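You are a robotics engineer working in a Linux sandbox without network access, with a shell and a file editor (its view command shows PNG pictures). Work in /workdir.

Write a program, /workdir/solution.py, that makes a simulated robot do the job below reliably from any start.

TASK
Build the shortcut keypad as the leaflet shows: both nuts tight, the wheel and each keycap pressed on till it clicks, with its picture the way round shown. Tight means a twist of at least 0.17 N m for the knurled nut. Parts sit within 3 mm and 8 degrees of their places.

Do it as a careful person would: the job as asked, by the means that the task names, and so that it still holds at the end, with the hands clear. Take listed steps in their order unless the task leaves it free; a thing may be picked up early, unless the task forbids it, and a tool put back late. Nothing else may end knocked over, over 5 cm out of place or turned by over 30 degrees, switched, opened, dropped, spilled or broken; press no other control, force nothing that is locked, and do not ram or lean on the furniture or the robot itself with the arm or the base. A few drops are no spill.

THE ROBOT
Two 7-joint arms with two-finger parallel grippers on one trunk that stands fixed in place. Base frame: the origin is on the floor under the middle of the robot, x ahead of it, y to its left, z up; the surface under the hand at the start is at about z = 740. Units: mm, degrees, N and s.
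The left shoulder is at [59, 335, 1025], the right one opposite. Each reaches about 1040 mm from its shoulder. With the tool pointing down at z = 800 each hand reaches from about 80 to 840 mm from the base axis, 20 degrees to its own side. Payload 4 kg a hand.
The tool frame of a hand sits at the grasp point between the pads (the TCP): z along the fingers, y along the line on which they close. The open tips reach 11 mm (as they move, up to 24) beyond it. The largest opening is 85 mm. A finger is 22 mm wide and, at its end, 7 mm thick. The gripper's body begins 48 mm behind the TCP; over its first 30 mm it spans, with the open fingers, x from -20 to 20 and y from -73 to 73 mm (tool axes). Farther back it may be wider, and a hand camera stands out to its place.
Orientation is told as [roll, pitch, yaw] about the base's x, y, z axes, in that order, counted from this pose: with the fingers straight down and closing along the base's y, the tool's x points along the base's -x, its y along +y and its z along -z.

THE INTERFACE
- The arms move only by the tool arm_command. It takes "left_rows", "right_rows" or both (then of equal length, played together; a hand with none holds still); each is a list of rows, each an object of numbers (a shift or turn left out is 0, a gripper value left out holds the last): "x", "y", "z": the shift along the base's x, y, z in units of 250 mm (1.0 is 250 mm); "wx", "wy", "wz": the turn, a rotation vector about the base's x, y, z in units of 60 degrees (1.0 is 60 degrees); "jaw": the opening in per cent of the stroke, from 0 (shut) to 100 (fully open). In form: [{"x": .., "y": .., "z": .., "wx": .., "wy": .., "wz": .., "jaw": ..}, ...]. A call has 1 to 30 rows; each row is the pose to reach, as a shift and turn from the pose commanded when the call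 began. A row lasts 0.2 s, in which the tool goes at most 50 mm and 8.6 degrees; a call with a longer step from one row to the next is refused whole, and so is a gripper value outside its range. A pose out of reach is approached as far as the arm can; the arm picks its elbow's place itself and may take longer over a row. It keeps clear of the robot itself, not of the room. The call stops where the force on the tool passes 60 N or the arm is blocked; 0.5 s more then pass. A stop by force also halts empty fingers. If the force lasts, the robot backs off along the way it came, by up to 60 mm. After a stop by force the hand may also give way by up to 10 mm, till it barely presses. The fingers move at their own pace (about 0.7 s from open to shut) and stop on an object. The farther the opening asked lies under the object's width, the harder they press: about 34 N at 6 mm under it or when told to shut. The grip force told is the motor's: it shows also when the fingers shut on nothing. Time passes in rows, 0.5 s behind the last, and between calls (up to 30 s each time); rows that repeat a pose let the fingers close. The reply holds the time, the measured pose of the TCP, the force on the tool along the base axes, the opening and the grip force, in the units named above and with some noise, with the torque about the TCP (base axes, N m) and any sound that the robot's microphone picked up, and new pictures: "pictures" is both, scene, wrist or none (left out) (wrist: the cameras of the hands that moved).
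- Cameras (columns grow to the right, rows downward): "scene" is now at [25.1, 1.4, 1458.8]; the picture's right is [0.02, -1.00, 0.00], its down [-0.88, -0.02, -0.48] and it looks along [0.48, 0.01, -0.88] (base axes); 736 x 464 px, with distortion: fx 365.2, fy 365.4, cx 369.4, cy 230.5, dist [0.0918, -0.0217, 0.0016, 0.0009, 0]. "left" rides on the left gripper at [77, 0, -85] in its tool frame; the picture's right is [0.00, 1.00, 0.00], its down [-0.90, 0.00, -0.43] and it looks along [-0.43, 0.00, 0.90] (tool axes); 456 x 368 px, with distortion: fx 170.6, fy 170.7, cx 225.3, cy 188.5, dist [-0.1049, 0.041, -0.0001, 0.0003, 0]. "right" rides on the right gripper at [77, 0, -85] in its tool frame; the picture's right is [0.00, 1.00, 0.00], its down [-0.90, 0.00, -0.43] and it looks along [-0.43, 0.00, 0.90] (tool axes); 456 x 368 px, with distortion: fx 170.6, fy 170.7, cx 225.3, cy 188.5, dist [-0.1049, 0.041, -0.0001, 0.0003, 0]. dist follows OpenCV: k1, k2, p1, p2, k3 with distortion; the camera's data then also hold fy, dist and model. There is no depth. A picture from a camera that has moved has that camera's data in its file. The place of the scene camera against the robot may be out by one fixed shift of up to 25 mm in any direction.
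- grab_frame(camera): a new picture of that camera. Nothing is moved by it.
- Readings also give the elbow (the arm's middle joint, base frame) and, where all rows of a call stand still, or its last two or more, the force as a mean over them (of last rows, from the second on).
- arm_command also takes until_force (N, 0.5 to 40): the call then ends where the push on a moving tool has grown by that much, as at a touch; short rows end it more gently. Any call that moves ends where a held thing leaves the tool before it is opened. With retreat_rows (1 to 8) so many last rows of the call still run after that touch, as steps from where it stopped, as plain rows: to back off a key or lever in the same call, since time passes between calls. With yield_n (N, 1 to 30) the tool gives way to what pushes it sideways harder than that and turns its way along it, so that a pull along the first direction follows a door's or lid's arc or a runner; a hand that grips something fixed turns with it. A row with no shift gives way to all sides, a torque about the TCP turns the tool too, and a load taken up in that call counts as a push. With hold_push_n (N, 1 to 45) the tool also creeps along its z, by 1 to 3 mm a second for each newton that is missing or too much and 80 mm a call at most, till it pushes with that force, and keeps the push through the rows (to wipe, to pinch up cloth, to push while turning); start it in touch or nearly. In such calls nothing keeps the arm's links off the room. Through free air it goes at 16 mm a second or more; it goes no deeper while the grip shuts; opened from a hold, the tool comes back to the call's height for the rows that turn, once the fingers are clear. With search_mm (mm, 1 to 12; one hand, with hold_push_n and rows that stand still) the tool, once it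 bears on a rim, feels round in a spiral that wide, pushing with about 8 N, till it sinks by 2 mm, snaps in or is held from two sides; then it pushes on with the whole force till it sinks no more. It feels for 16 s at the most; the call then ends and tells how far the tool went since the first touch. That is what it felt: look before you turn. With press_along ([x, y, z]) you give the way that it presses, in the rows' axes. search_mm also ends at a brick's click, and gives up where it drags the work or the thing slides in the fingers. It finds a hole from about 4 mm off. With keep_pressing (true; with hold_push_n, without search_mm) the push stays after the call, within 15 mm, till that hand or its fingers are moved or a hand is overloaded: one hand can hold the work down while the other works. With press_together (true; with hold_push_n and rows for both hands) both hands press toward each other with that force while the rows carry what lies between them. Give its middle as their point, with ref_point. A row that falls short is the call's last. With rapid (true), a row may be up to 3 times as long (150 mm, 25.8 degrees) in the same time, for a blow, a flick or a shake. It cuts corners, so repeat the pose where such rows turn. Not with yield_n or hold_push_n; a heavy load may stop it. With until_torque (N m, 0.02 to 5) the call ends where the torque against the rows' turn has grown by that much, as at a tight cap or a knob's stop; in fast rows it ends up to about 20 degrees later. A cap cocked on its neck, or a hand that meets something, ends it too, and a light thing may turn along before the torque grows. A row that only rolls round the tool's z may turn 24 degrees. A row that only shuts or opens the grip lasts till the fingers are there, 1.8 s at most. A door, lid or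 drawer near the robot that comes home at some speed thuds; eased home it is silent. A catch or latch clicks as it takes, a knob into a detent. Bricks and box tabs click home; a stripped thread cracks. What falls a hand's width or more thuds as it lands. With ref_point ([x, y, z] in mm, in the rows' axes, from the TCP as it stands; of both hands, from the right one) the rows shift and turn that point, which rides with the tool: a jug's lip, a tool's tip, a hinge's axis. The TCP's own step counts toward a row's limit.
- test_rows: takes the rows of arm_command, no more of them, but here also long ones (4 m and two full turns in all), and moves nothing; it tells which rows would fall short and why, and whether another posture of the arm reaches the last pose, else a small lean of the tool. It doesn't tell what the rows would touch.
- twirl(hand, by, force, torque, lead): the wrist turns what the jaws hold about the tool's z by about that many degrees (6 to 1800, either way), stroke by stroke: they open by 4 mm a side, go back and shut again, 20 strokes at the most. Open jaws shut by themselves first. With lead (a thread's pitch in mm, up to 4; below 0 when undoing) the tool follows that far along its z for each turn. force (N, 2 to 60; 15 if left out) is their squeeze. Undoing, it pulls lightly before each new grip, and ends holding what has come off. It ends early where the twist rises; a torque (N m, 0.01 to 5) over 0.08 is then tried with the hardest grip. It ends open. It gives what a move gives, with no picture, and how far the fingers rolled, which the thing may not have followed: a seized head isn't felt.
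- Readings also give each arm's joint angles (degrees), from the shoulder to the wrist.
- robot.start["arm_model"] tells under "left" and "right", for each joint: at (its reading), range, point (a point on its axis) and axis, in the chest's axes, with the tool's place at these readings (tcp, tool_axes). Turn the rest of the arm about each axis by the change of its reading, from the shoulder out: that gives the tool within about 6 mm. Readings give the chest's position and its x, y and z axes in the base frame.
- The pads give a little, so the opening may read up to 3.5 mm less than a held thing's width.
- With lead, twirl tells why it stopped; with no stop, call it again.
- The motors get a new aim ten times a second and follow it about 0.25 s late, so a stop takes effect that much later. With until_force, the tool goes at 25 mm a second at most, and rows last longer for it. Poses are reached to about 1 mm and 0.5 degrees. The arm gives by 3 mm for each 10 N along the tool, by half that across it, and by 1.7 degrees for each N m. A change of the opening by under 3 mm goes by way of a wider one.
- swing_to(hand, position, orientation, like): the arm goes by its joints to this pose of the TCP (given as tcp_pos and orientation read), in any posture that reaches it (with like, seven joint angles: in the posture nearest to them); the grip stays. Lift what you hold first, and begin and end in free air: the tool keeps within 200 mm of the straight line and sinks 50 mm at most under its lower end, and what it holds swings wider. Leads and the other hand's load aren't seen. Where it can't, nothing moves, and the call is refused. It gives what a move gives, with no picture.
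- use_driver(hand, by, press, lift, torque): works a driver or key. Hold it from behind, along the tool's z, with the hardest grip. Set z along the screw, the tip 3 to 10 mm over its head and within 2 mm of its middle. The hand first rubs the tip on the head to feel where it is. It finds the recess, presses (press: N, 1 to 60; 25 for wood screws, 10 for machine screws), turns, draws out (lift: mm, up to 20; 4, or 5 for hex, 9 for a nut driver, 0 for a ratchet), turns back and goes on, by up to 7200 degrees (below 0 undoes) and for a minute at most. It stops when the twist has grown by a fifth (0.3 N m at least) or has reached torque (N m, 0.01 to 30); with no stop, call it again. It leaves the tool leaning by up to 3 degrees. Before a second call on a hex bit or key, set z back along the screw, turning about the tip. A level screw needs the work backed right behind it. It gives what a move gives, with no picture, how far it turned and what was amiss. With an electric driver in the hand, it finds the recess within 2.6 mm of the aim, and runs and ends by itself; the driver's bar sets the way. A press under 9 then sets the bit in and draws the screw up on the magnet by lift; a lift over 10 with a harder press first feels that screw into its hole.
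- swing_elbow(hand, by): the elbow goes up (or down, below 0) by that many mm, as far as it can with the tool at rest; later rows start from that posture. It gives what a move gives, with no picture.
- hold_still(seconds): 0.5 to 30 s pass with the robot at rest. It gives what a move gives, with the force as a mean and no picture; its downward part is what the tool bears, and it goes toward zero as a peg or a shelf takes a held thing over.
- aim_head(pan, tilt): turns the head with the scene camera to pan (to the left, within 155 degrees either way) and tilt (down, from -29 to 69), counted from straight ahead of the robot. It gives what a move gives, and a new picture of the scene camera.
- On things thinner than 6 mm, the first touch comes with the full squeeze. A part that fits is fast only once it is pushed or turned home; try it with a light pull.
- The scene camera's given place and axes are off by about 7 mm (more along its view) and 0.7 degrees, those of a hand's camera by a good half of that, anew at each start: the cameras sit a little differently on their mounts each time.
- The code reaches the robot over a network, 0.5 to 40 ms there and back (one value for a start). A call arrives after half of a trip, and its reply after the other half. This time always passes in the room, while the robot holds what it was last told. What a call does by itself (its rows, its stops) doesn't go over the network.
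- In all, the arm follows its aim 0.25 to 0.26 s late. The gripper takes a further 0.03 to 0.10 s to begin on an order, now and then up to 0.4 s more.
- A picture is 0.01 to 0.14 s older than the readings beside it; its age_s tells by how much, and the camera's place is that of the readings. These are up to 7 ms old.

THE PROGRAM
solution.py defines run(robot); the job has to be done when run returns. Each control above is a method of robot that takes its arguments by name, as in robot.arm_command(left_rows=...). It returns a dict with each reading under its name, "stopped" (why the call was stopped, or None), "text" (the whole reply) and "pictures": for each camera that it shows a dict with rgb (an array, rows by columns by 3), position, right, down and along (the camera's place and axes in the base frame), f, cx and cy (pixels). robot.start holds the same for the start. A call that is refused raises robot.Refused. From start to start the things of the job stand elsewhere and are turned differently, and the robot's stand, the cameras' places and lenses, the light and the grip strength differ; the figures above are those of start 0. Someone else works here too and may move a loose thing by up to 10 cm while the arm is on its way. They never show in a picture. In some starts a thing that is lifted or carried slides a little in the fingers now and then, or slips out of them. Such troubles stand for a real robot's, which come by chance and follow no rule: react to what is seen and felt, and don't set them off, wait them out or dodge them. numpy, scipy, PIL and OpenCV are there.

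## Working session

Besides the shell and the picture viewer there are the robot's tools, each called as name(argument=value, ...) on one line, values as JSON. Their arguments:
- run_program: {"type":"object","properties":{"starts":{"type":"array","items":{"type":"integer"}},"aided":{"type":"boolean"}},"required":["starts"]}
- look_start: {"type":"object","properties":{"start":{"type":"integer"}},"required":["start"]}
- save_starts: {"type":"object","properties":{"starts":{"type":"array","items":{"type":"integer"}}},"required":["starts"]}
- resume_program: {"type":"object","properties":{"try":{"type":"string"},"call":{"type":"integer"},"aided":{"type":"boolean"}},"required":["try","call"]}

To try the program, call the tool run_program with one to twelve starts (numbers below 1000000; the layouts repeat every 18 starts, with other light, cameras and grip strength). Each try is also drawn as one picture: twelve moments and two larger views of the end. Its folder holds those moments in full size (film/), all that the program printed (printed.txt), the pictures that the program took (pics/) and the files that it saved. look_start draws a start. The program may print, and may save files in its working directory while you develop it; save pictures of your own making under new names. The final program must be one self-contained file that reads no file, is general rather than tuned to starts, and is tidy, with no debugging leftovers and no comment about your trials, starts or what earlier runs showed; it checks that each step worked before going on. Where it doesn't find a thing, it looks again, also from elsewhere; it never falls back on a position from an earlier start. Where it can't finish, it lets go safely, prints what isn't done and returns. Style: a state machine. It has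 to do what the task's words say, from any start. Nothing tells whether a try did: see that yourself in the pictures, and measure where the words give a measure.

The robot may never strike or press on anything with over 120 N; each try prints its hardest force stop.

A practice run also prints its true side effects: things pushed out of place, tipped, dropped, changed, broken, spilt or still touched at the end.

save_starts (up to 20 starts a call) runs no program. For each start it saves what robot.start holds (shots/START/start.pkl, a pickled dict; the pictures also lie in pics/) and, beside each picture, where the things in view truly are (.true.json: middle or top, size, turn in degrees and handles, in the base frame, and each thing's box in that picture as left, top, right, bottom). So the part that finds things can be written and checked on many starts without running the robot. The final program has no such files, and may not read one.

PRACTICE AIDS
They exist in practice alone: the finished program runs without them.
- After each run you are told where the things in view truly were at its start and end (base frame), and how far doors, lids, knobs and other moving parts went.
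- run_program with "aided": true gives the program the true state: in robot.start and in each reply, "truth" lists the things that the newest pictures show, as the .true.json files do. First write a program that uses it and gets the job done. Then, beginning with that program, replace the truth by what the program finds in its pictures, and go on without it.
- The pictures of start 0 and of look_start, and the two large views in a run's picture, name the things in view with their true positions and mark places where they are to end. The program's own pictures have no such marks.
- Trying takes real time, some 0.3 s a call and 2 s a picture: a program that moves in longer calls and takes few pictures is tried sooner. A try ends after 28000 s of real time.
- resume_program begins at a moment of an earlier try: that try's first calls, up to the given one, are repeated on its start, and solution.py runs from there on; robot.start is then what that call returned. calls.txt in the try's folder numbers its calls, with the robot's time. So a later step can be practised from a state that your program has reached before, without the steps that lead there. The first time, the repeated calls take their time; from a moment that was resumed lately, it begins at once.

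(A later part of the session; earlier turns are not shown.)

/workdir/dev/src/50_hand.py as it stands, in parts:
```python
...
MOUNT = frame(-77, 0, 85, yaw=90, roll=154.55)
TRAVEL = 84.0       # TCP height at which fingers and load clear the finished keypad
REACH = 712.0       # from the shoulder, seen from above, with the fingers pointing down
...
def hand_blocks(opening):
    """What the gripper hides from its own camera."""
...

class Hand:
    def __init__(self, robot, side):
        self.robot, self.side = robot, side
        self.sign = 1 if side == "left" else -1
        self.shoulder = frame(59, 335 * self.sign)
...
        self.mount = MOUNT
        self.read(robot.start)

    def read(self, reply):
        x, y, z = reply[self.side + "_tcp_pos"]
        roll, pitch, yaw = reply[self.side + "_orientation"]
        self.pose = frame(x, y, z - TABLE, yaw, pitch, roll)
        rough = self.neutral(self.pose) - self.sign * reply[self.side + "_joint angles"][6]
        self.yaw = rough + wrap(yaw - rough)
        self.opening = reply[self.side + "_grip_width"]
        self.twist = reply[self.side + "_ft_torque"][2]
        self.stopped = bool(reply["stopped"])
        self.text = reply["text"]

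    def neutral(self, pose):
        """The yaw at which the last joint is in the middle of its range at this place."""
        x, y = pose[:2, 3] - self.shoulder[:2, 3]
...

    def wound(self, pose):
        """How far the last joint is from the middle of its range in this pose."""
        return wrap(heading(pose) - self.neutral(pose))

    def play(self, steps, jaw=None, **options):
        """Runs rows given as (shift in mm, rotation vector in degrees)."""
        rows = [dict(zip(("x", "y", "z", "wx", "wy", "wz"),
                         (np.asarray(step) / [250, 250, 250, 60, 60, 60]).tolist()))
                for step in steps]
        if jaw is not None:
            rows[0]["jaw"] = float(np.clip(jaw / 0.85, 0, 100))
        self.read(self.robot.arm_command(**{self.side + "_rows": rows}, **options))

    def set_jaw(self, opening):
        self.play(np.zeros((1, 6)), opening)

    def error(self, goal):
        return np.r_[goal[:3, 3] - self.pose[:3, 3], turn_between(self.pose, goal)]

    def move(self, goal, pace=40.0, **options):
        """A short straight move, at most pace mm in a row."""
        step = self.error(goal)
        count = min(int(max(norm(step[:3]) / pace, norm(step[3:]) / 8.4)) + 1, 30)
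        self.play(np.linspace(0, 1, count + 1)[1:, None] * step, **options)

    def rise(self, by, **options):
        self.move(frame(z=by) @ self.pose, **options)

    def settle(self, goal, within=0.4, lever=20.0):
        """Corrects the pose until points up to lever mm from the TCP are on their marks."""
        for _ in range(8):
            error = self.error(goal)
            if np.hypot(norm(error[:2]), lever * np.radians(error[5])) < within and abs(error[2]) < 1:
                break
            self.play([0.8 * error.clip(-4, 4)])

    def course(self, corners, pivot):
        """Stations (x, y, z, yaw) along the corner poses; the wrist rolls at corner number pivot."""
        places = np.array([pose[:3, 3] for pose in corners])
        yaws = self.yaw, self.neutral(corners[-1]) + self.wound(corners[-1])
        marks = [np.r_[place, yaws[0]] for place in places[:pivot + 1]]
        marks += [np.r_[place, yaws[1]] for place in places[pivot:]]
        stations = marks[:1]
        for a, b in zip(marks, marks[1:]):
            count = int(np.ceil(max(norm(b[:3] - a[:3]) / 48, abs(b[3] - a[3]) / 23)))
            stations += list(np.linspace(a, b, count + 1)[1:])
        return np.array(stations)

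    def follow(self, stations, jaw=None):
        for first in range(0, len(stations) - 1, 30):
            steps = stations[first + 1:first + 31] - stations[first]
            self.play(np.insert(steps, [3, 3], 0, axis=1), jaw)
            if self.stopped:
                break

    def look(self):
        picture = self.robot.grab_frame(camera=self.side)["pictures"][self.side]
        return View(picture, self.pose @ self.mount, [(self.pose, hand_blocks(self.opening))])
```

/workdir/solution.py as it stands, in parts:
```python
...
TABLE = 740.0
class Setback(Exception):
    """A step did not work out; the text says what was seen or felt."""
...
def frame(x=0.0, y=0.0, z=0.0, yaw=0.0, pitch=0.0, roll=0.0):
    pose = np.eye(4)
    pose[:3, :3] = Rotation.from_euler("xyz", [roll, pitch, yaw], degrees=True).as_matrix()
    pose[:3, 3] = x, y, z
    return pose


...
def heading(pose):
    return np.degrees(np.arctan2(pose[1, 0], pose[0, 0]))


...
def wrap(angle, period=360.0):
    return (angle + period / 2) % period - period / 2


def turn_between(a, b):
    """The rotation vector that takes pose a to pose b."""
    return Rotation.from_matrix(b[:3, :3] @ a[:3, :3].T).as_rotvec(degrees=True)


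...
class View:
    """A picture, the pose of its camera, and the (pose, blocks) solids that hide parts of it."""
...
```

```bash
cd /workdir/dev; grep -n "252.8" ../runs/010_start0/calls.txt; python3 - <<'EOF'
s=open('src/50_hand.py').read()
a=s.index('class Hand:')
s=s[:a].replace("TRAVEL = 84.0 ","TRAVEL = 92.0 ")+'''class Hand:
    """One arm. It scatters about its aim, the more the faster it goes, so the aim is tracked."""

    def __init__(self, robot, side):
        self.robot, self.side = robot, side
        self.sign = 1 if side == "left" else -1
        self.shoulder = frame(59, 335 * self.sign)
        self.rest = frame(400, 420 * self.sign, 280, 80 * self.sign)
        self.mount, self.calibrated = MOUNT, False
        self.read(robot.start)
        self.aim, self.doubt = self.pose[:3, 3].copy(), 1.0

    def read(self, reply):
        x, y, z = reply[self.side + "_tcp_pos"]
        roll, pitch, yaw = reply[self.side + "_orientation"]
        self.pose = frame(x, y, z - TABLE, yaw, pitch, roll)
        rough = self.neutral(self.pose) - self.sign * reply[self.side + "_joint angles"][6]
        self.yaw = rough + wrap(yaw - rough)
        self.opening = reply[self.side + "_grip_width"]
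        self.push = reply[self.side + "_force"][2]
        self.twist = reply[self.side + "_ft_torque"][2]
        self.stopped = bool(reply["stopped"])
        self.clicked = any(line.startswith("heard") and ("snap" in line or "click" in line)
                           for line in reply["text"].splitlines())

    def neutral(self, pose):
        """The yaw at which the last joint is in the middle of its range at this place."""
        x, y = pose[:2, 3] - self.shoulder[:2, 3]
        return np.degrees(np.arctan2(y, x)) + 165 * self.sign

    def wound(self, pose):
        """How far the last joint is from the middle of its range in this pose."""
        return wrap(heading(pose) - self.neutral(pose))

    def play(self, steps, jaw=None, **options):
        """Runs rows given as (shift in mm, rotation vector in degrees); jaw is in mm."""
        steps = np.array(steps, float)
        rows = [dict(zip(("x", "y", "z", "wx", "wy", "wz"), step))
                for step in (steps / [250, 250, 250, 60, 60, 60]).tolist()]
        if jaw is not None:
            rows[0]["jaw"] = float(np.clip(jaw / 0.85, 0, 100))
        self.read(self.robot.arm_command(**{self.side + "_rows": rows}, **options))

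        self.aim = self.aim + steps[-1, :3]
        miss = self.pose[:3, 3] - self.aim
        stride = norm(np.diff(steps[:, :3], axis=0, prepend=0), axis=1)
        scatter = 0.45 + min(stride[-1], 5 if "until_force" in options else 50) / 18
        if self.stopped or "hold_push_n" in options or norm(miss) > 3 + 4 * scatter:
            self.aim, self.doubt = self.aim + miss, scatter ** 2
        elif stride[-1] > 0.3:
            gain = self.doubt / (self.doubt + scatter ** 2)
            self.aim, self.doubt = self.aim + gain * miss, (1 - gain) * self.doubt + 0.005

    def stay(self, rows=1, jaw=None, **options):
        self.play(np.zeros((rows, 6)), jaw, **options)

    def move(self, goal, pace=25.0, **options):
        """A short straight move, at most pace mm in a row."""
        step = np.r_[goal[:3, 3] - self.aim, turn_between(self.pose, goal)]
        count = min(int(max(norm(step[:3]) / pace, norm(step[3:]) / 8.4)) + 1, 30)
        self.play(np.linspace(0, 1, count + 1)[1:, None] * step, **options)

    def to_height(self, z, pace=25.0, **options):
        goal = self.pose.copy()
        goal[:3, 3] = *self.aim[:2], z
        self.move(goal, pace, **options)

    def roll(self, angle, stride, **options):
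        count = int(np.ceil(abs(angle) / stride))
        self.play(np.linspace(0, 1, count + 1)[1:, None] * [0, 0, 0, 0, 0, angle], **options)

    def course(self, corners, pivot):
        """Stations (x, y, z, yaw) from here by way of corners; the wrist rolls at number pivot."""
        places = [self.aim] + [pose[:3, 3] for pose in corners]
        yaw = self.neutral(corners[-1]) + self.wound(corners[-1])
        marks = [np.r_[place, self.yaw] for place in places[:pivot + 1]]
        marks += [np.r_[place, yaw] for place in places[pivot:]]
        stations = marks[:1]
        for a, b in zip(marks, marks[1:]):
            count = int(np.ceil(max(norm(b[:3] - a[:3]) / 48, abs(b[3] - a[3]) / 23)))
            stations += list(np.linspace(a, b, count + 1)[1:])
        return np.array(stations)

    def follow(self, stations, jaw=None):
        for first in range(0, len(stations) - 1, 30):
            steps = stations[first + 1:first + 31] - stations[first]
            self.play(np.insert(steps, [3, 3], 0, axis=1), jaw)
            if self.stopped:
                raise Setback(f"the {self.side} hand was stopped on its way")
        if norm(self.pose[:3, 3] - stations[-1, :3]) > 14 or abs(self.yaw - stations[-1, 3]) > 4:
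            raise Setback(f"the {self.side} hand fell short of its goal")

    def look(self):
        """A picture from the hand, once the arm has come to rest."""
        self.stay()
        picture = self.robot.grab_frame(camera=self.side)["pictures"][self.side]
        return View(picture, self.pose @ self.mount, [(self.pose, hand_blocks(self.opening))])

'''
open('src/50_hand.py','w').write(s)
EOF
cat > exp.py <<'EOF'
class Spy:
    def __init__(s,r): s.r=r; s.start=r.start; s.Refused=r.Refused
    def __getattr__(s,n):
        def f(**k): s.last=getattr(s.r,n)(**k); return s.last
        return f
def run(robot):
    robot=Spy(robot)
    np.set_printoptions(precision=1,suppress=True,linewidth=200)
    log=open('log.txt','w',1)
    robot.start=robot.hold_still(seconds=.5)
    h=Hand(robot,'left'); h.look()
    def say(t): print(t,h.pose[:3,3],'yaw %.0f'%h.yaw,'F',h.push,'M',h.twist,h.stopped,[(t['name'][:3],t['centre'][:2],t['yaw']) for t in robot.last['truth'] if t['name']=='keypad case' or 'nut' in t['name'] and t['centre'][2]>760],file=log)
    for push in (4,7):
        h.stay(1,32); h.roll(200-h.yaw,23); h.to_height(24+36,2)
        n=[t for t in robot.last['truth'] if 'nut' in t['name'] and t['centre'][2]>760][0]
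        h.move(frame(*n['centre'][:2],24+34,200),2); h.stay(1,0); say('grip')
        h.stay(5,hold_push_n=push); say('push')
        for k in range(12):
            h.roll(-6,3,hold_push_n=push); say('step')
        r=robot.hold_still(seconds=1); print(r['text'][:500],file=log) if push==4 else 0
EOF
cat src/*.py exp.py > ../solution.py
```

```text
112:112 252.8 s arm_command
```

resume_program(try="runs/010_start0", call=112, aided=true)

```text
start 0: the program ran to its end; ended at 296 s after 41 calls; force stops 0; side effects: kp plate is still touched; kp nut0 is still touched; picture: runs/015_start0/film.png
truly, at the start (base frame, mm): keypad case middle [500.0, -83.0, 761.0], turned -4.0 degrees; flat battery middle [496.0, 166.0, 746.0], turned 110.0 degrees; switch board middle [566.0, 137.0, 751.0], turned -89.0 degrees; key plate middle [669.0, 203.0, 744.0], turned 92.0 degrees; knurled nut middle [474.0, 60.0, 748.0], turned -157.0 degrees; knurled nut middle [508.0, -169.0, 748.0], turned -50.0 degrees; red keycap middle [606.0, -236.0, 746.0], turned 51.0 degrees; green keycap middle [359.0, -98.0, 746.0], turned -152.0 degrees; yellow keycap middle [351.0, -209.0, 746.0], turned -79.0 degrees; blue keycap middle [651.0, 5.0, 746.0], turned -149.0 degrees; white keycap middle [423.0, 63.0, 746.0], turned 81.0 degrees; black keycap middle [543.0, -9.0, 746.0], turned -55.0 degrees; orange keycap middle [432.0, -239.0, 746.0], turned 169.0 degrees; purple keycap middle [396.0, -298.0, 746.0], turned -163.0 degrees; keypad wheel middle [369.0, 81.0, 748.0], turned 106.0 degrees; keypad leaflet middle [841.0, -25.0, 873.0], turned -89.0 degrees
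truly, at the end (base frame, mm): keypad case middle [497.0, -87.0, 761.0], turned -9.0 degrees; switch board middle [497.0, -88.0, 770.0], turned -9.0 degrees; key plate middle [497.0, -87.0, 765.0], turned -9.0 degrees; knurled nut middle [415.0, -74.0, 777.0], turned 147.0 degrees; knurled nut middle [508.0, -169.0, 748.0], turned -50.0 degrees; red keycap middle [606.0, -236.0, 746.0], turned 51.0 degrees; green keycap middle [359.0, -98.0, 746.0], turned -152.0 degrees; yellow keycap middle [351.0, -209.0, 746.0], turned -79.0 degrees; blue keycap middle [651.0, 5.0, 746.0], turned -149.0 degrees; white keycap middle [423.0, 63.0, 746.0], turned 81.0 degrees; orange keycap middle [432.0, -239.0, 746.0], turned 169.0 degrees; purple keycap middle [396.0, -298.0, 746.0], turned -163.0 degrees; keypad wheel middle [369.0, 81.0, 748.0], turned 106.0 degrees; putty eraser middle [498.0, -610.0, 749.0], turned -98.0 degrees; pastels middle [598.0, -600.0, 750.0], turned -84.0 degrees; keypad leaflet middle [841.0, -25.0, 873.0], turned -89.0 degrees
```

```bash
cd /workdir; cat $(ls -d runs/* | tail -1)/log.txt | sed 's/  */ /g; s/\.0\b//g'
```

```text
grip [414.6 -75.5 57.9] yaw 200 F 0.9 M 0.01 False [('key', [497, -83], -5), ('knu', [415, -75], -115)]
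push [414.6 -75.5 57.9] yaw 200 F 3.7 M 0.02 False [('key', [497, -83], -5), ('knu', [415, -75], -115)]
step [414.6 -75.5 57.9] yaw 194 F 4.1 M 0 False [('key', [497, -83], -5), ('knu', [415, -75], -121)]
step [414.6 -75.5 57.8] yaw 188 F 4.1 M 0.03 False [('key', [497, -83], -5), ('knu', [415, -75], -127)]
step [414.5 -75.5 57.8] yaw 182 F 4.3 M 0.03 False [('key', [497, -83], -5), ('knu', [415, -75], -133)]
step [414.5 -75.5 57.8] yaw 176 F 4.6 M 0.08 False [('key', [497, -83], -5), ('knu', [415, -75], -139)]
step [414.5 -75.5 57.8] yaw 170 F 3.6 M 0.03 False [('key', [497, -83], -5), ('knu', [415, -75], -145)]
step [414.5 -75.5 57.8] yaw 164 F 3.6 M 0.06 False [('key', [497, -83], -5), ('knu', [415, -75], -151)]
step [414.5 -75.4 57.8] yaw 158 F 3.8 M 0.07 False [('key', [497, -83], -5), ('knu', [415, -75], -157)]
step [414.5 -75.4 57.8] yaw 152 F 3.7 M 0.13 False [('key', [497, -83], -5), ('knu', [415, -75], -163)]
step [414.5 -75.4 57.7] yaw 146 F 4.9 M 0.12 False [('key', [497, -83], -5), ('knu', [415, -75], -169)]
step [414.7 -75.4 57.7] yaw 141 F 3.7 M 0.15 False [('key', [497, -83], -5), ('knu', [415, -75], -174)]
step [414.8 -75.5 57.7] yaw 135 F 3.4 M 0.19 False [('key', [497, -83], -5), ('knu', [415, -75], -179)]
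step [415. -75.7 57.6] yaw 129 F 4.4 M 0.25 False [('key', [497, -83], -5), ('knu', [415, -75], 177)]
time_s: 276.8
left_tcp_pos: [415, -75.7, 797.6]
left_orientation: [0.1, 0.3, 128.2]
left_force: [-2.1, 0.8, 5.1]
left_mean force: [-1.02, 0.38, 4.1]
left_ft_torque: [0.05, -0.11, 0.05]
left_grip_width: 22.5
left_grasp_force: 33.8
left_joint angles: [66, 48.7, 30.4, 86.6, -28.8, 52.4, 25.4]
left_elbow: [193.8, 43.8, 1301.4]
right_tcp_pos: [399.1, -419.5, 1048.9]
right_orientation: [0.1, 0.1, -30]
right_force: [0.5, 0.9, -0.3]
right_mean force: [-0.02, -0.03, -0.3]
right_ft_torque: [0.02, -0
grip [415.3 -74.6 56.5] yaw 200 F 0.5 M -0.02 False [('key', [497, -83], -5), ('knu', [415, -75], 176)]
push [415.3 -74.6 56.5] yaw 200 F 7.1 M 0.01 False [('key', [497, -83], -5), ('knu', [415, -75], 176)]
step [415.5 -74.6 56.1] yaw 194 F 5.7 M 0.05 False [('key', [497, -83], -5), ('knu', [415, -75], 176)]
step [415.4 -74.7 55.7] yaw 189 F 5.6 M 0.26 False [('key', [497, -83], -5), ('knu', [415, -75], 176)]
step [415.4 -74.9 55.4] yaw 183 F 5.9 M 0.24 False [('key', [497, -83], -6), ('knu', [415, -75], 174)]
step [415.5 -74.9 55. ] yaw 176 F 6.1 M 0.23 False [('key', [497, -83], -6), ('knu', [415, -75], 174)]
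step [416. -75. 54.5] yaw 170 F 6.9 M 0.12 False [('key', [497, -83], -6), ('knu', [415, -75], 173)]
step [415.6 -75.1 53.8] yaw 164 F 4.7 M 0.04 False [('key', [497, -83], -6), ('knu', [415, -75], 173)]
step [415.6 -75.2 53.2] yaw 158 F 7.5 M 0.17 False [('key', [497, -83], -6), ('knu', [415, -75], 173)]
step [415.6 -75.2 52.9] yaw 152 F 6.1 M 0.17 False [('key', [497, -84], -6), ('knu', [415, -75], 171)]
step [415.5 -75.2 52.9] yaw 147 F 7.6 M 0.17 False [('key', [497, -84], -6), ('knu', [415, -75], 165)]
step [415.3 -75.2 52.9] yaw 141 F 7.5 M 0.18 False [('key', [497, -84], -7), ('knu', [415, -75], 159)]
step [415.2 -75.2 52.9] yaw 135 F 8.4 M 0.22 False [('key', [497, -85], -7), ('knu', [415, -75], 153)]
step [415.6 -75.2 52.9] yaw 129 F 6.1 M 0.25 False [('key', [497, -87], -9), ('knu', [415, -74], 147)]
```

```bash
cd /workdir; ls; ls dev dev/src runs; wc -l dev/src/*; cat dev/src/10_geometry.py dev/src/20_parts.py
```

```text
dev
pics
runs
shots
solution.py
start0
tmp
dev:
collect.py
collect2.py
data.py
edge.py
exp.py
geo.py
icon.py
mont.py
mounts.pkl
old
par.pkl
par2.pkl
shots.py
src
t.py
tcal.py
tfind.py
tsurvey.py

dev/src:
10_geometry.py
20_parts.py
30_view.py
35_find.py
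40_survey.py
50_hand.py

runs:
002_start1
004_start0
005_start0
006_start0
007_start0
008_start0
009_start0
010_start0
011_start1
011_start2
012_start11
012_start13
012_start15
012_start16
012_start17
012_start3
012_start4
012_start5
012_start6
012_start7
012_start8
012_start9
013_start9
014_start9
015_start0
   94 dev/src/10_geometry.py
  165 dev/src/20_parts.py
   36 dev/src/30_view.py
  167 dev/src/35_find.py
   80 dev/src/40_survey.py
  134 dev/src/50_hand.py
  676 total
"""Builds the shortcut keypad of the leaflet: battery, board, plate, two nuts, eight caps, wheel.

Lengths are in mm and angles in degrees. Poses are 4 x 4 matrices in the base frame, with
heights counted from the table top. A part's frame lies in the middle of its underside. The
keypad's x axis points to the wheel. A hand's frame lies at the TCP with z up and y along the
closing line; its camera rides on the -x side.
"""
from dataclasses import dataclass, field
from itertools import product

import cv2
import numpy as np
from numpy.linalg import inv, norm
from scipy.ndimage import (binary_opening, distance_transform_edt, gaussian_filter,
                           gaussian_filter1d, label, maximum_filter)
from scipy.optimize import least_squares
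from scipy.spatial import cKDTree
from scipy.spatial.transform import Rotation

TABLE = 740.0


class Setback(Exception):
    """A step did not work out; the text says what was seen or felt."""


# ---------------------------------------------------------------- geometry

def frame(x=0.0, y=0.0, z=0.0, yaw=0.0, pitch=0.0, roll=0.0):
    pose = np.eye(4)
    pose[:3, :3] = Rotation.from_euler("xyz", [roll, pitch, yaw], degrees=True).as_matrix()
    pose[:3, 3] = x, y, z
    return pose


def moved(pose, points):
    return np.asarray(points, float) @ pose[:3, :3].T + pose[:3, 3]


def heading(pose):
    return np.degrees(np.arctan2(pose[1, 0], pose[0, 0]))


def level(pose, z):
    """The pose set upright at height z."""
    return frame(pose[0, 3], pose[1, 3], z, heading(pose))


def apart(a, b):
    return norm(a[:2, 3] - b[:2, 3])


def wrap(angle, period=360.0):
    return (angle + period / 2) % period - period / 2


def turn_between(a, b):
    """The rotation vector that takes pose a to pose b."""
    return Rotation.from_matrix(b[:3, :3] @ a[:3, :3].T).as_rotvec(degrees=True)


def lattice(half_x, half_y, step):
    """A grid of points in the plane z = 0, indexed [x, y], with the origin in its middle."""
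    nx, ny = int(half_x / step), int(half_y / step)
    x, y = np.mgrid[-nx:nx + 1, -ny:ny + 1] * float(step)
    return np.dstack([x, y, 0 * x])


def block(x, y, length, width, bottom, top):
    return [[x - length / 2, y - width / 2, bottom], [x + length / 2, y + width / 2, top]]


def screened(points, eye, blocks):
    """Tells for each point whether one of the blocks lies between it and the eye."""
    ray = eye - points
    ray[np.abs(ray) < 1e-9] = 1e-9
    hit = np.zeros(points.shape[:-1], bool)
    for low, high in np.array(blocks, float):
        a, b = (low + 0.02 - points) / ray, (high - 0.02 - points) / ray
        enter, leave = np.minimum(a, b).max(-1), np.maximum(a, b).min(-1)
        hit |= (leave > np.maximum(enter, 0)) & (enter < 1)
    return hit


def gap(pose, balls, solids):
    """The least distance from balls (x, y, z, radius) riding on a pose to (pose, blocks) solids."""
    least = 1000.0
    for place, blocks in solids:
        points = moved(inv(place) @ pose, balls[:, :3])[:, None]
        low, high = np.array(blocks, float).transpose(1, 0, 2)
        distance = norm(points - np.clip(points, low, high), axis=2) - balls[:, 3:]
        least = min(least, distance.min())
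    return least


# ---------------------------------------------------------------- the parts

def disc(x, y, radius):
    """Flat shapes are functions that give each point's distance from the shape, below 0 inside."""
    return lambda p: np.hypot(p[..., 0] - x, p[..., 1] - y) - radius


def ring(x, y, radius, width):
    return lambda p: np.abs(disc(x, y, radius)(p)) - width / 2


def polygon(*corners):
    corners = np.array(corners, float)
    normals = (np.roll(corners, -1, 0) - corners)[:, ::-1] * [1, -1]
    normals /= norm(normals, axis=1, keepdims=True)
    normals *= np.sign(((corners - corners.mean(0)) * normals).sum(1, keepdims=True))
    return lambda p: ((p[..., None, :2] - corners) * normals).sum(-1).max(-1)


def bar(x0, y0, x1, y1, width):
    a, b, side = np.array([[x0, y0], [x1, y1], [y0 - y1, x1 - x0]], float)
    side *= width / 2 / norm(side)
    return polygon(a + side, b + side, b - side, a - side)


def square(x, y, side):
    return bar(x - side / 2, y, x + side / 2, y, side)


def box_rim(x, y, length, width, z):
    """Rims are arrays of points on an edge with their tangents: x, y, z, dx, dy, dz."""
    rim = []
    for side in (-1, 1):
        rim += [(x + t, y + side * width / 2, z, 1, 0, 0) for t in spaced(length)]
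        rim += [(x + side * length / 2, y + t, z, 0, 1, 0) for t in spaced(width)]
    return np.array(rim, float)


def spaced(length):
    return np.linspace(-0.5, 0.5, int(length / 2.1)) * (length - 3.6)


def round_rim(x, y, diameter, z):
    angle = np.linspace(0, 2 * np.pi, max(int(2 * diameter), 16), endpoint=False)
    c, s = np.cos(angle), np.sin(angle)
    return np.c_[x + diameter / 2 * c, y + diameter / 2 * s, z + 0 * c, -s, c, 0 * c]


@dataclass(eq=False)
class Kind:
    """What a part looks like, how it is held and how it goes on."""
    name: str
    size: tuple             # length, width, height
    period: float           # the turn after which it looks the same; 0 if it is round
    face: tuple             # half length, half width and height of the patch with its pattern
    pattern: list           # (shade, shape), painted in this order on shade 0
    contrast: tuple         # the weights of red, green and blue that bring the pattern out
    grip: tuple             # where along x it is held, its width there, height of the fingertips
    entry: float = 0.0      # height of its underside where it first meets the keypad
    seat: float = 0.0       # height of its underside when it is home
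    tint: tuple = None      # its lightness, redness and yellowness against the table
    rims: list = field(default_factory=list)
    blocks: list = field(default_factory=list)

    @property
    def long(self):
        return self.size[0] > 100

    def bulk(self, margin=0.0):
        length, width, height = self.size
        return [block(0, 0, length + 2 * margin, width + 2 * margin, 0, height)]


LIGHT, DARK = (0.33, 0.33, 0.33), (-0.33, -0.33, -0.33)
GREEN, YELLOW, BLUE = (-1.0, 1.0, 0.0), (0.5, 0.5, -1.0), (-0.5, -0.5, 1.0)
KEYS = [(x, y) for y in (17, -17) for x in (-50, -27, -4, 19)]
STUDS = [(-83, 0), (83, 0)]
SHAFT = (49, 0)

CASE = Kind(
    "case", (190, 58, 43), 180, (106, 41, 13), [(1, bar(-97, 0, 97, 0, 62))], BLUE, (0, 58, 5),
    rims=[box_rim(0, 0, 189.6, 57.7, 19), box_rim(0, 0, 189.6, 57.7, 0),
          box_rim(0, 0, 132, 52, 19), box_rim(0, 0, 132, 52, 7.1)]
    + [round_rim(*stud, 4.4, 42.5) for stud in STUDS],
    blocks=[block(0, 0, 189.6, 57.7, 0, 7.1)]
    + [block(0, side * 27.42, 189.6, 2.85, 0, 19) for side in (-1, 1)]
    + [block(side * 80.4, 0, 28.8, 57.7, 0, 19) for side in (-1, 1)]
    + [block(*stud, 8, 8, 0, 42.5) for stud in STUDS])
BATTERY = Kind(
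    "battery", (50, 22, 11.3), 180, (30, 15, 11.3),
    [(1, bar(side * 20.5, 0, side * 25, 0, 22)) for side in (-1, 1)], YELLOW, (0, 22, 3),
    entry=19, seat=7.1, tint=(0.56, 0.01, 0.01),
    rims=[box_rim(0, 0, 50, 22, 11.3), box_rim(0, 0, 50, 22, 0)],
    blocks=[block(0, 0, 50, 22, 0, 11.3)])
BOARD = Kind(
    "board", (190, 58, 22), 360, (103, 37, 3),
    [(1, bar(-95, 0, 95, 0, 58)), (0, square(*SHAFT, 11))]
    + [(-0.3, square(*key, 15)) for key in KEYS], GREEN, (-4, 48, 2.7),
    entry=42.5, seat=19,
    rims=[box_rim(0, 0, 190, 58, 1.65), box_rim(0, 0, 190, 58, 0),
          box_rim(*SHAFT, 10, 10, 11.4), round_rim(*SHAFT, 6, 22)]
    + [round_rim(*stud, 7.3, 1.65) for stud in STUDS]
    + [box_rim(*key, side, side, z) for key in KEYS
       for side, z in ((13.6, 1.65), (13.6, 9.4), (7, 13.5))],
    blocks=[block(0, 0, 190, 58, 0, 1.65), block(*SHAFT, 6, 6, 1, 22)]
    + [block(*key, side, side, 1, z) for key in KEYS
       for side, z in ((13.6, 9.4), (10, 13.2), (5, 17))])
PLATE = Kind(
    "plate", (190, 58, 8), 360, (103, 37, 8),
    [(1, bar(-95, 0, 95, 0, 58)), (-0.5, square(*SHAFT, 12.8))]
    + [(-0.5, square(*key, 14.7)) for key in KEYS], LIGHT, (0, 58, 1.5),
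    entry=42.5, seat=20.8,
    rims=[box_rim(0, 0, 190.3, 58.3, 8), box_rim(0, 0, 190, 58, 0), box_rim(*SHAFT, 12.8, 12.8, 8)]
    + [round_rim(*stud, 6.4, 8) for stud in STUDS]
    + [box_rim(*key, 14.7, 14.7, 8) for key in KEYS],
    blocks=[block(0, 0, 190, 58, 0, 8)])
NUT = Kind(
    "nut", (23, 23, 16), 0, (14, 14, 16), [(1, disc(0, 0, 11.4)), (-1, disc(0, 0, 3.1))],
    LIGHT, (0, 22.8, 4), entry=42.5, seat=28.8, tint=(0.2, 0.03, 0.06),
    rims=[round_rim(0, 0, 22.8, 16), round_rim(0, 0, 6.1, 16)])
WHEEL = Kind(
    "wheel", (22, 22, 17), 0, (14, 14, 16.5), [(1, disc(0, 0, 10.6))],
    YELLOW, (0, 22, 4), entry=41.5, seat=30.8, tint=(-0.67, 0.2, 0.7),
    rims=[round_rim(0, 0, 21, 16.3)])

# The leaflet leans back on its stand; its frame lies in the middle of its foot.
SHEET = frame(roll=63) @ frame(y=148.5)
SHEET_RIM = box_rim(0, 0, 420, 297, 0)[::3]
LEAFLET = Kind(
    "leaflet", (420, 135, 265), 360, (240, 30, 0), [(1, bar(-212, 30, 212, 30, 60))], LIGHT, None,
    rims=[np.c_[moved(SHEET, SHEET_RIM[:, :3]), SHEET_RIM[:, 3:] @ SHEET[:3, :3].T]])


def keycap(colour, tint, contrast, *icon):
    return Kind(colour + " keycap", (18, 18, 12.6), 360, (7, 7, 12.6),
                [(1, shape) for shape in icon], contrast, (0, 18, 1.5),
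                entry=36, seat=32.6, tint=tint)


# In the order of KEYS: back, forward, drop, magnifier; house, tick, flag, heart.
CAPS = [
    keycap("red", (-0.47, 0.68, 0.48), LIGHT,
           bar(5.6, 0, -1, 0, 3.6), polygon((0, 5.3), (-6.05, 0), (0, -5.3))),
    keycap("green", (-0.47, -0.36, 0.15), LIGHT,
           bar(-5.6, 0, 1, 0, 3.6), polygon((0, 5.3), (6.05, 0), (0, -5.3))),
    keycap("yellow", (-0.18, 0.18, 1.04), DARK,
           disc(0, -2, 3.35), polygon((-2.75, -0.4), (2.75, -0.4), (0, 5.7))),
    keycap("blue", (-0.31, -0.22, -0.48), LIGHT,
           ring(-1.7, 1.7, 3.35, 2.05), bar(0.65, -0.65, 5.45, -5.45, 2.15)),
    keycap("white", (0.18, 0.03, 0.08), DARK,
           bar(0, -5, 0, 1, 7.15), polygon((-5.5, 0.25), (5.5, 0.25), (0, 5.5))),
    keycap("black", (-0.75, 0.05, 0.09), LIGHT,
           bar(-5.15, 0.2, -1.1, -4.15, 2.15), bar(-1.7, -4.35, 5.55, 5.1, 2.15)),
    keycap("orange", (-0.39, 0.51, 0.79), DARK,
           bar(-3.45, -5.6, -3.45, 5.6, 0.95), polygon((-3.45, 5.6), (4.95, 2.3), (-3.45, -0.85))),
    keycap("purple", (-0.21, 0.24, -0.24), LIGHT,
           disc(2.8, 1.8, 3.25), disc(-2.8, 1.8, 3.25), disc(0, 0, 2),
           polygon((-6.25, 0.6), (6.25, 0.6), (0, -6.4))),
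]

# The leaflet's steps: each part with its place on the keypad.
STEPS = ([(BATTERY, (0, 0)), (BOARD, (0, 0)), (PLATE, (0, 0))] + [(NUT, stud) for stud in STUDS]
         + [(CAPS[i], KEYS[i]) for i in (0, 1, 4, 5, 2, 6, 3, 7)] + [(WHEEL, SHAFT)])
```

```bash
cd /workdir; cat dev/src/30_view.py dev/src/35_find.py
```

```text
# ---------------------------------------------------------------- seeing

class View:
    """A picture, the pose of its camera, and the (pose, blocks) solids that hide parts of it."""

    def __init__(self, picture, pose, screens=()):
        self.picture, self.pose, self.screens = picture, pose, list(screens)
        self.rgb = np.asarray(picture["rgb"], np.float32)

    def pixels(self, points):
        lens = self.picture
        x, y, z = np.moveaxis(moved(inv(self.pose), points), -1, 0)
        x, y = x / np.maximum(z, 1.0), y / np.maximum(z, 1.0)
        k1, k2, p1, p2, k3 = lens["dist"]
        r = np.minimum(x * x + y * y, 4.0)
        gain = 1 + r * (k1 + r * (k2 + r * k3))
        u = x * gain + 2 * p1 * x * y + p2 * (r + 2 * x * x)
        v = y * gain + 2 * p2 * x * y + p1 * (r + 2 * y * y)
        return np.stack([lens["f"] * u + lens["cx"], lens["fy"] * v + lens["cy"]], -1) - 0.5

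    def sees(self, points):
        pixels = self.pixels(points)
        seen = ((pixels > 3) & (pixels < np.array(self.rgb.shape[1::-1]) - 4)).all(-1)
        for place, blocks in self.screens:
            local = inv(place)
            seen &= ~screened(moved(local, points), moved(local, self.pose[:3, 3]), blocks)
        return seen

    def sample(self, pixels):
        return cv2.remap(self.rgb, pixels.astype(np.float32), None, cv2.INTER_CUBIC,
                         borderMode=cv2.BORDER_REPLICATE).clip(0)

    def colours(self, points):
        return self.sample(self.pixels(points))


FLAT = ("x", "y", "yaw")


def tints(rgb):
    """Lightness, redness and yellowness on a logarithmic scale."""
    return np.log(rgb + 8) @ np.array([LIGHT, np.negative(GREEN), YELLOW], np.float32).T


def painted(kind, points, blur):
    shade = np.zeros(points.shape[:2])
    step = norm(points[1, 0] - points[0, 0])
    for value, shape in kind.pattern:
        shade += (value - shade) * np.clip(0.5 - shape(points) / step, 0, 1)
    return gaussian_filter(shade, blur / step).astype(np.float32)


def peaks(score, spacing, least):
    """Indices of the local maxima above a least score, the best first."""
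    found = np.argwhere((score == maximum_filter(score, spacing)) & (score > least))
    return sorted(map(tuple, found), key=lambda index: -score[index])


def match(view, kind, around, radius, step, yaws):
    """Slides and turns a part's pattern about a pose; gives (correlation, pose), the best first."""
    half_x, half_y, height = kind.face
    span = np.hypot(half_x, half_y) + step
    patch = lattice(span, span, step)
    window = (np.clip(0.5 + (half_x - np.abs(patch[..., 0])) / step, 0, 1)
              * np.clip(0.5 + (half_y - np.abs(patch[..., 1])) / step, 0, 1))
    stencil = np.dstack([painted(kind, patch, max(0.85, 0.6 * step)), window]).astype(np.float32)
    middle = len(patch) // 2
    grid = lattice(*(np.broadcast_to(radius, 2) + span), step)
    points = moved(around @ frame(z=height), grid)
    rgb = view.colours(points)
    shades = np.log(rgb + 8) if sum(kind.contrast) == 0 else 2 * np.sqrt(rgb / (np.median(rgb) + 8))
    image = (shades @ kind.contrast).astype(np.float32)
    image -= image.mean()
    inner = (slice(middle, -middle),) * 2
    best, best_yaw = np.full(image[inner].shape, -1.0), np.zeros(image[inner].shape)
    for yaw in yaws:
        turn = cv2.getRotationMatrix2D((middle, middle), float(yaw), 1)
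        pattern, weight = cv2.split(cv2.warpAffine(stencil, turn, stencil.shape[:2]))
        weight /= weight.sum()
        pattern -= (pattern * weight).sum()
        cross, mean, power = (cv2.matchTemplate(a, b, cv2.TM_CCORR) for a, b in
                              ((image, pattern * weight), (image, weight), (image ** 2, weight)))
        score = cross / np.sqrt((np.abs(power - mean ** 2) + 0.03 ** 2) * (pattern ** 2 * weight).sum())
        best_yaw[score > best] = yaw
        best = np.maximum(best, score)
    found = [i for i in peaks(best, int(half_y / step) * 2 + 1, 0.4)[:12]
             if view.sees(points[inner][i][None])[0]]
    return [(best[i], around @ frame(*grid[inner][i], best_yaw[i])) for i in found]


class Edges:
    """The strongest colour steps within reach pixels of a part's visible rims."""

    def __init__(self, view, kind, pose, reach):
        rims = np.vstack(kind.rims)
        number = np.concatenate([np.full(len(rim), i) for i, rim in enumerate(kind.rims)])
        seen = view.sees(moved(pose, rims[:, :3]))
        seen &= ~screened(rims[:, :3], moved(inv(pose), view.pose[:3, 3]), kind.blocks)
        if seen.sum() < 14:
            raise Setback(f"too little of the {kind.name} is in view")
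        self.view, self.points, number = view, rims[seen, :3], number[seen]
        pixels = view.pixels(moved(pose, self.points))
        along = view.pixels(moved(pose, self.points + 0.1 * rims[seen, 3:])) - pixels
        along /= norm(along, axis=1, keepdims=True) + 1e-12
        self.across = along[:, ::-1] * [-1, 1]

        offsets = np.arange(-reach - 1, reach + 1.01, 0.25)
        lines = pixels[:, None] + offsets[:, None] * self.across[:, None]
        profile = np.mean([view.sample(lines + s * along[:, None]) for s in (-0.8, 0, 0.8)], 0)
        slope = 4 * norm(gaussian_filter1d(profile, 2.4, axis=1, order=1, mode="nearest"), axis=2)
        crest = (slope == maximum_filter(slope, (1, 3))) & (np.abs(offsets) <= reach)
        pick = (crest * slope * np.exp(-0.5 * (offsets / reach) ** 2)).argmax(1)
        a, b, c = (slope[np.arange(len(pick)), pick + i] for i in (-1, 0, 1))
        offset = offsets[pick] + 0.125 * (a - c) / np.minimum(a - 2 * b + c, -1e-6) * crest.any(1)
        self.found = pixels + offset[:, None] * self.across
        self.strength = crest.any(1) * b / (b + 5)

        # Rims that run side by side in the picture cannot be told apart and count for less.
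        i, j = cKDTree(pixels).query_pairs(3.0, output_type="ndarray").T
        twins = (number[i] != number[j]) & (np.abs((along[i] * along[j]).sum(1)) > 0.8)
        self.trust = np.ones(len(pixels))
        self.trust[np.r_[i[twins], j[twins]]] = 0.3

    def distances(self, pose):
        return ((self.view.pixels(moved(pose, self.points)) - self.found) * self.across).sum(1)

    def misfit(self, pose):
        return self.distances(pose) * self.strength * self.trust

    def support(self, pose):
        """From 0 to 1: how much of the rims lies on clear edges."""
        return np.average(self.strength * np.exp(-self.distances(pose) ** 2), weights=self.trust)


def solve(misfit, count, reach):
    """The small corrections that bring a misfit in pixels to its least, outliers aside."""
    return least_squares(lambda v: np.r_[misfit(v), 0.02 * v], np.zeros(count), loss="cauchy",
                         f_scale=max(0.2, reach / 8), max_nfev=15).x


def refine(view, kind, pose, free=FLAT):
    """Fits a part that lies close to a pose; gives (quality from 0 to 1, pose)."""
    if not kind.rims:
        found = match(view, kind, pose, 1.6, 0.2, np.arange(-9, 9.1, 1.5))
        return (2 * found[0][0] - 1.2, found[0][1]) if found else (0.0, pose)
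    free = [axis for axis in free if kind.period or axis != "yaw"]
    try:
        for reach in (5, 3, 2, 1.5) if kind.long else (2, 1.5, 1.5):
            edges = Edges(view, kind, pose, reach)
            change = solve(lambda v: edges.misfit(pose @ frame(**dict(zip(free, v)))), len(free), reach)
            pose = pose @ frame(**dict(zip(free, change)))
    except Setback:
        return 0.0, pose
    return edges.support(pose), pose


def right_colour(view, kind, pose):
    """Whether a keycap's colour, set against the picture's mostly grey middle, is the right one."""
    grey = np.median(tints(view.rgb[20:200:4, ::4]), (0, 1))
    tint = tints(view.colours(moved(pose @ frame(z=kind.face[2]), lattice(7, 7, 1)))).mean((0, 1))
    errors = [norm((tint - grey - cap.tint)[1:]) for cap in CAPS]
    return errors[CAPS.index(kind)] < min(errors) + 0.2


def find(view, kind, around, radius, sway=180.0, free=FLAT, heights=(0,)):
    """The pose of a part within radius mm and sway degrees of a pose, or None."""
    step, stride = (2.0, 3.0) if kind.long else (1.0, 6.0) if kind is BATTERY else (0.8, 10.0)
    count = int(min(sway, kind.period / 2) / stride)
    fits = []
    for height in heights:
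        found = match(view, kind, frame(z=height) @ around, radius, step,
                      np.arange(-count, count + 1) * stride)
        for score, rough in found[:4]:
            if score < 0.55 or (kind in CAPS and not right_colour(view, kind, rough)):
                continue
            for x, yaw in ((0, 0), (-3, 1), (3, -1), (-6, -1), (6, 1))[:5 if kind.long else 1]:
                quality, pose = refine(view, kind, rough @ frame(x, yaw=yaw), free)
                if quality > 0.36:
                    fits.append((quality + score / 4, pose))
    return max(fits, key=lambda fit: fit[0])[1] if fits else None


def mount_correction(sightings, kind):
    """How a hand's camera sits off its assumed place, from (view, pose) sightings of one part.

    Gives that correction, the part's pose and the least support among the views."""
    edges = [Edges(view, kind, pose, 1.5) for view, pose in sightings]
    correction, pose = np.eye(4), level(sightings[0][1], 0)

    def apparent(view, change):
        camera = view.pose @ correction @ frame(*change[:6])
        return view.pose @ inv(camera) @ pose @ frame(change[6], change[7], 0, change[8])

    for reach in (40, 8, 2, 1.5, 1.5):
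        change = solve(lambda v: np.concatenate([e.misfit(apparent(e.view, v)) for e in edges]), 9, reach)
        seen = [apparent(e.view, change) for e in edges]
        correction = correction @ frame(*change[:6])
        pose = pose @ frame(change[6], change[7], 0, change[8])
        if reach < 10:
            edges = [Edges(e.view, kind, place, min(reach, 2)) for e, place in zip(edges, seen)]
    return correction, pose, min(e.support(place) for e, place in zip(edges, seen))
```

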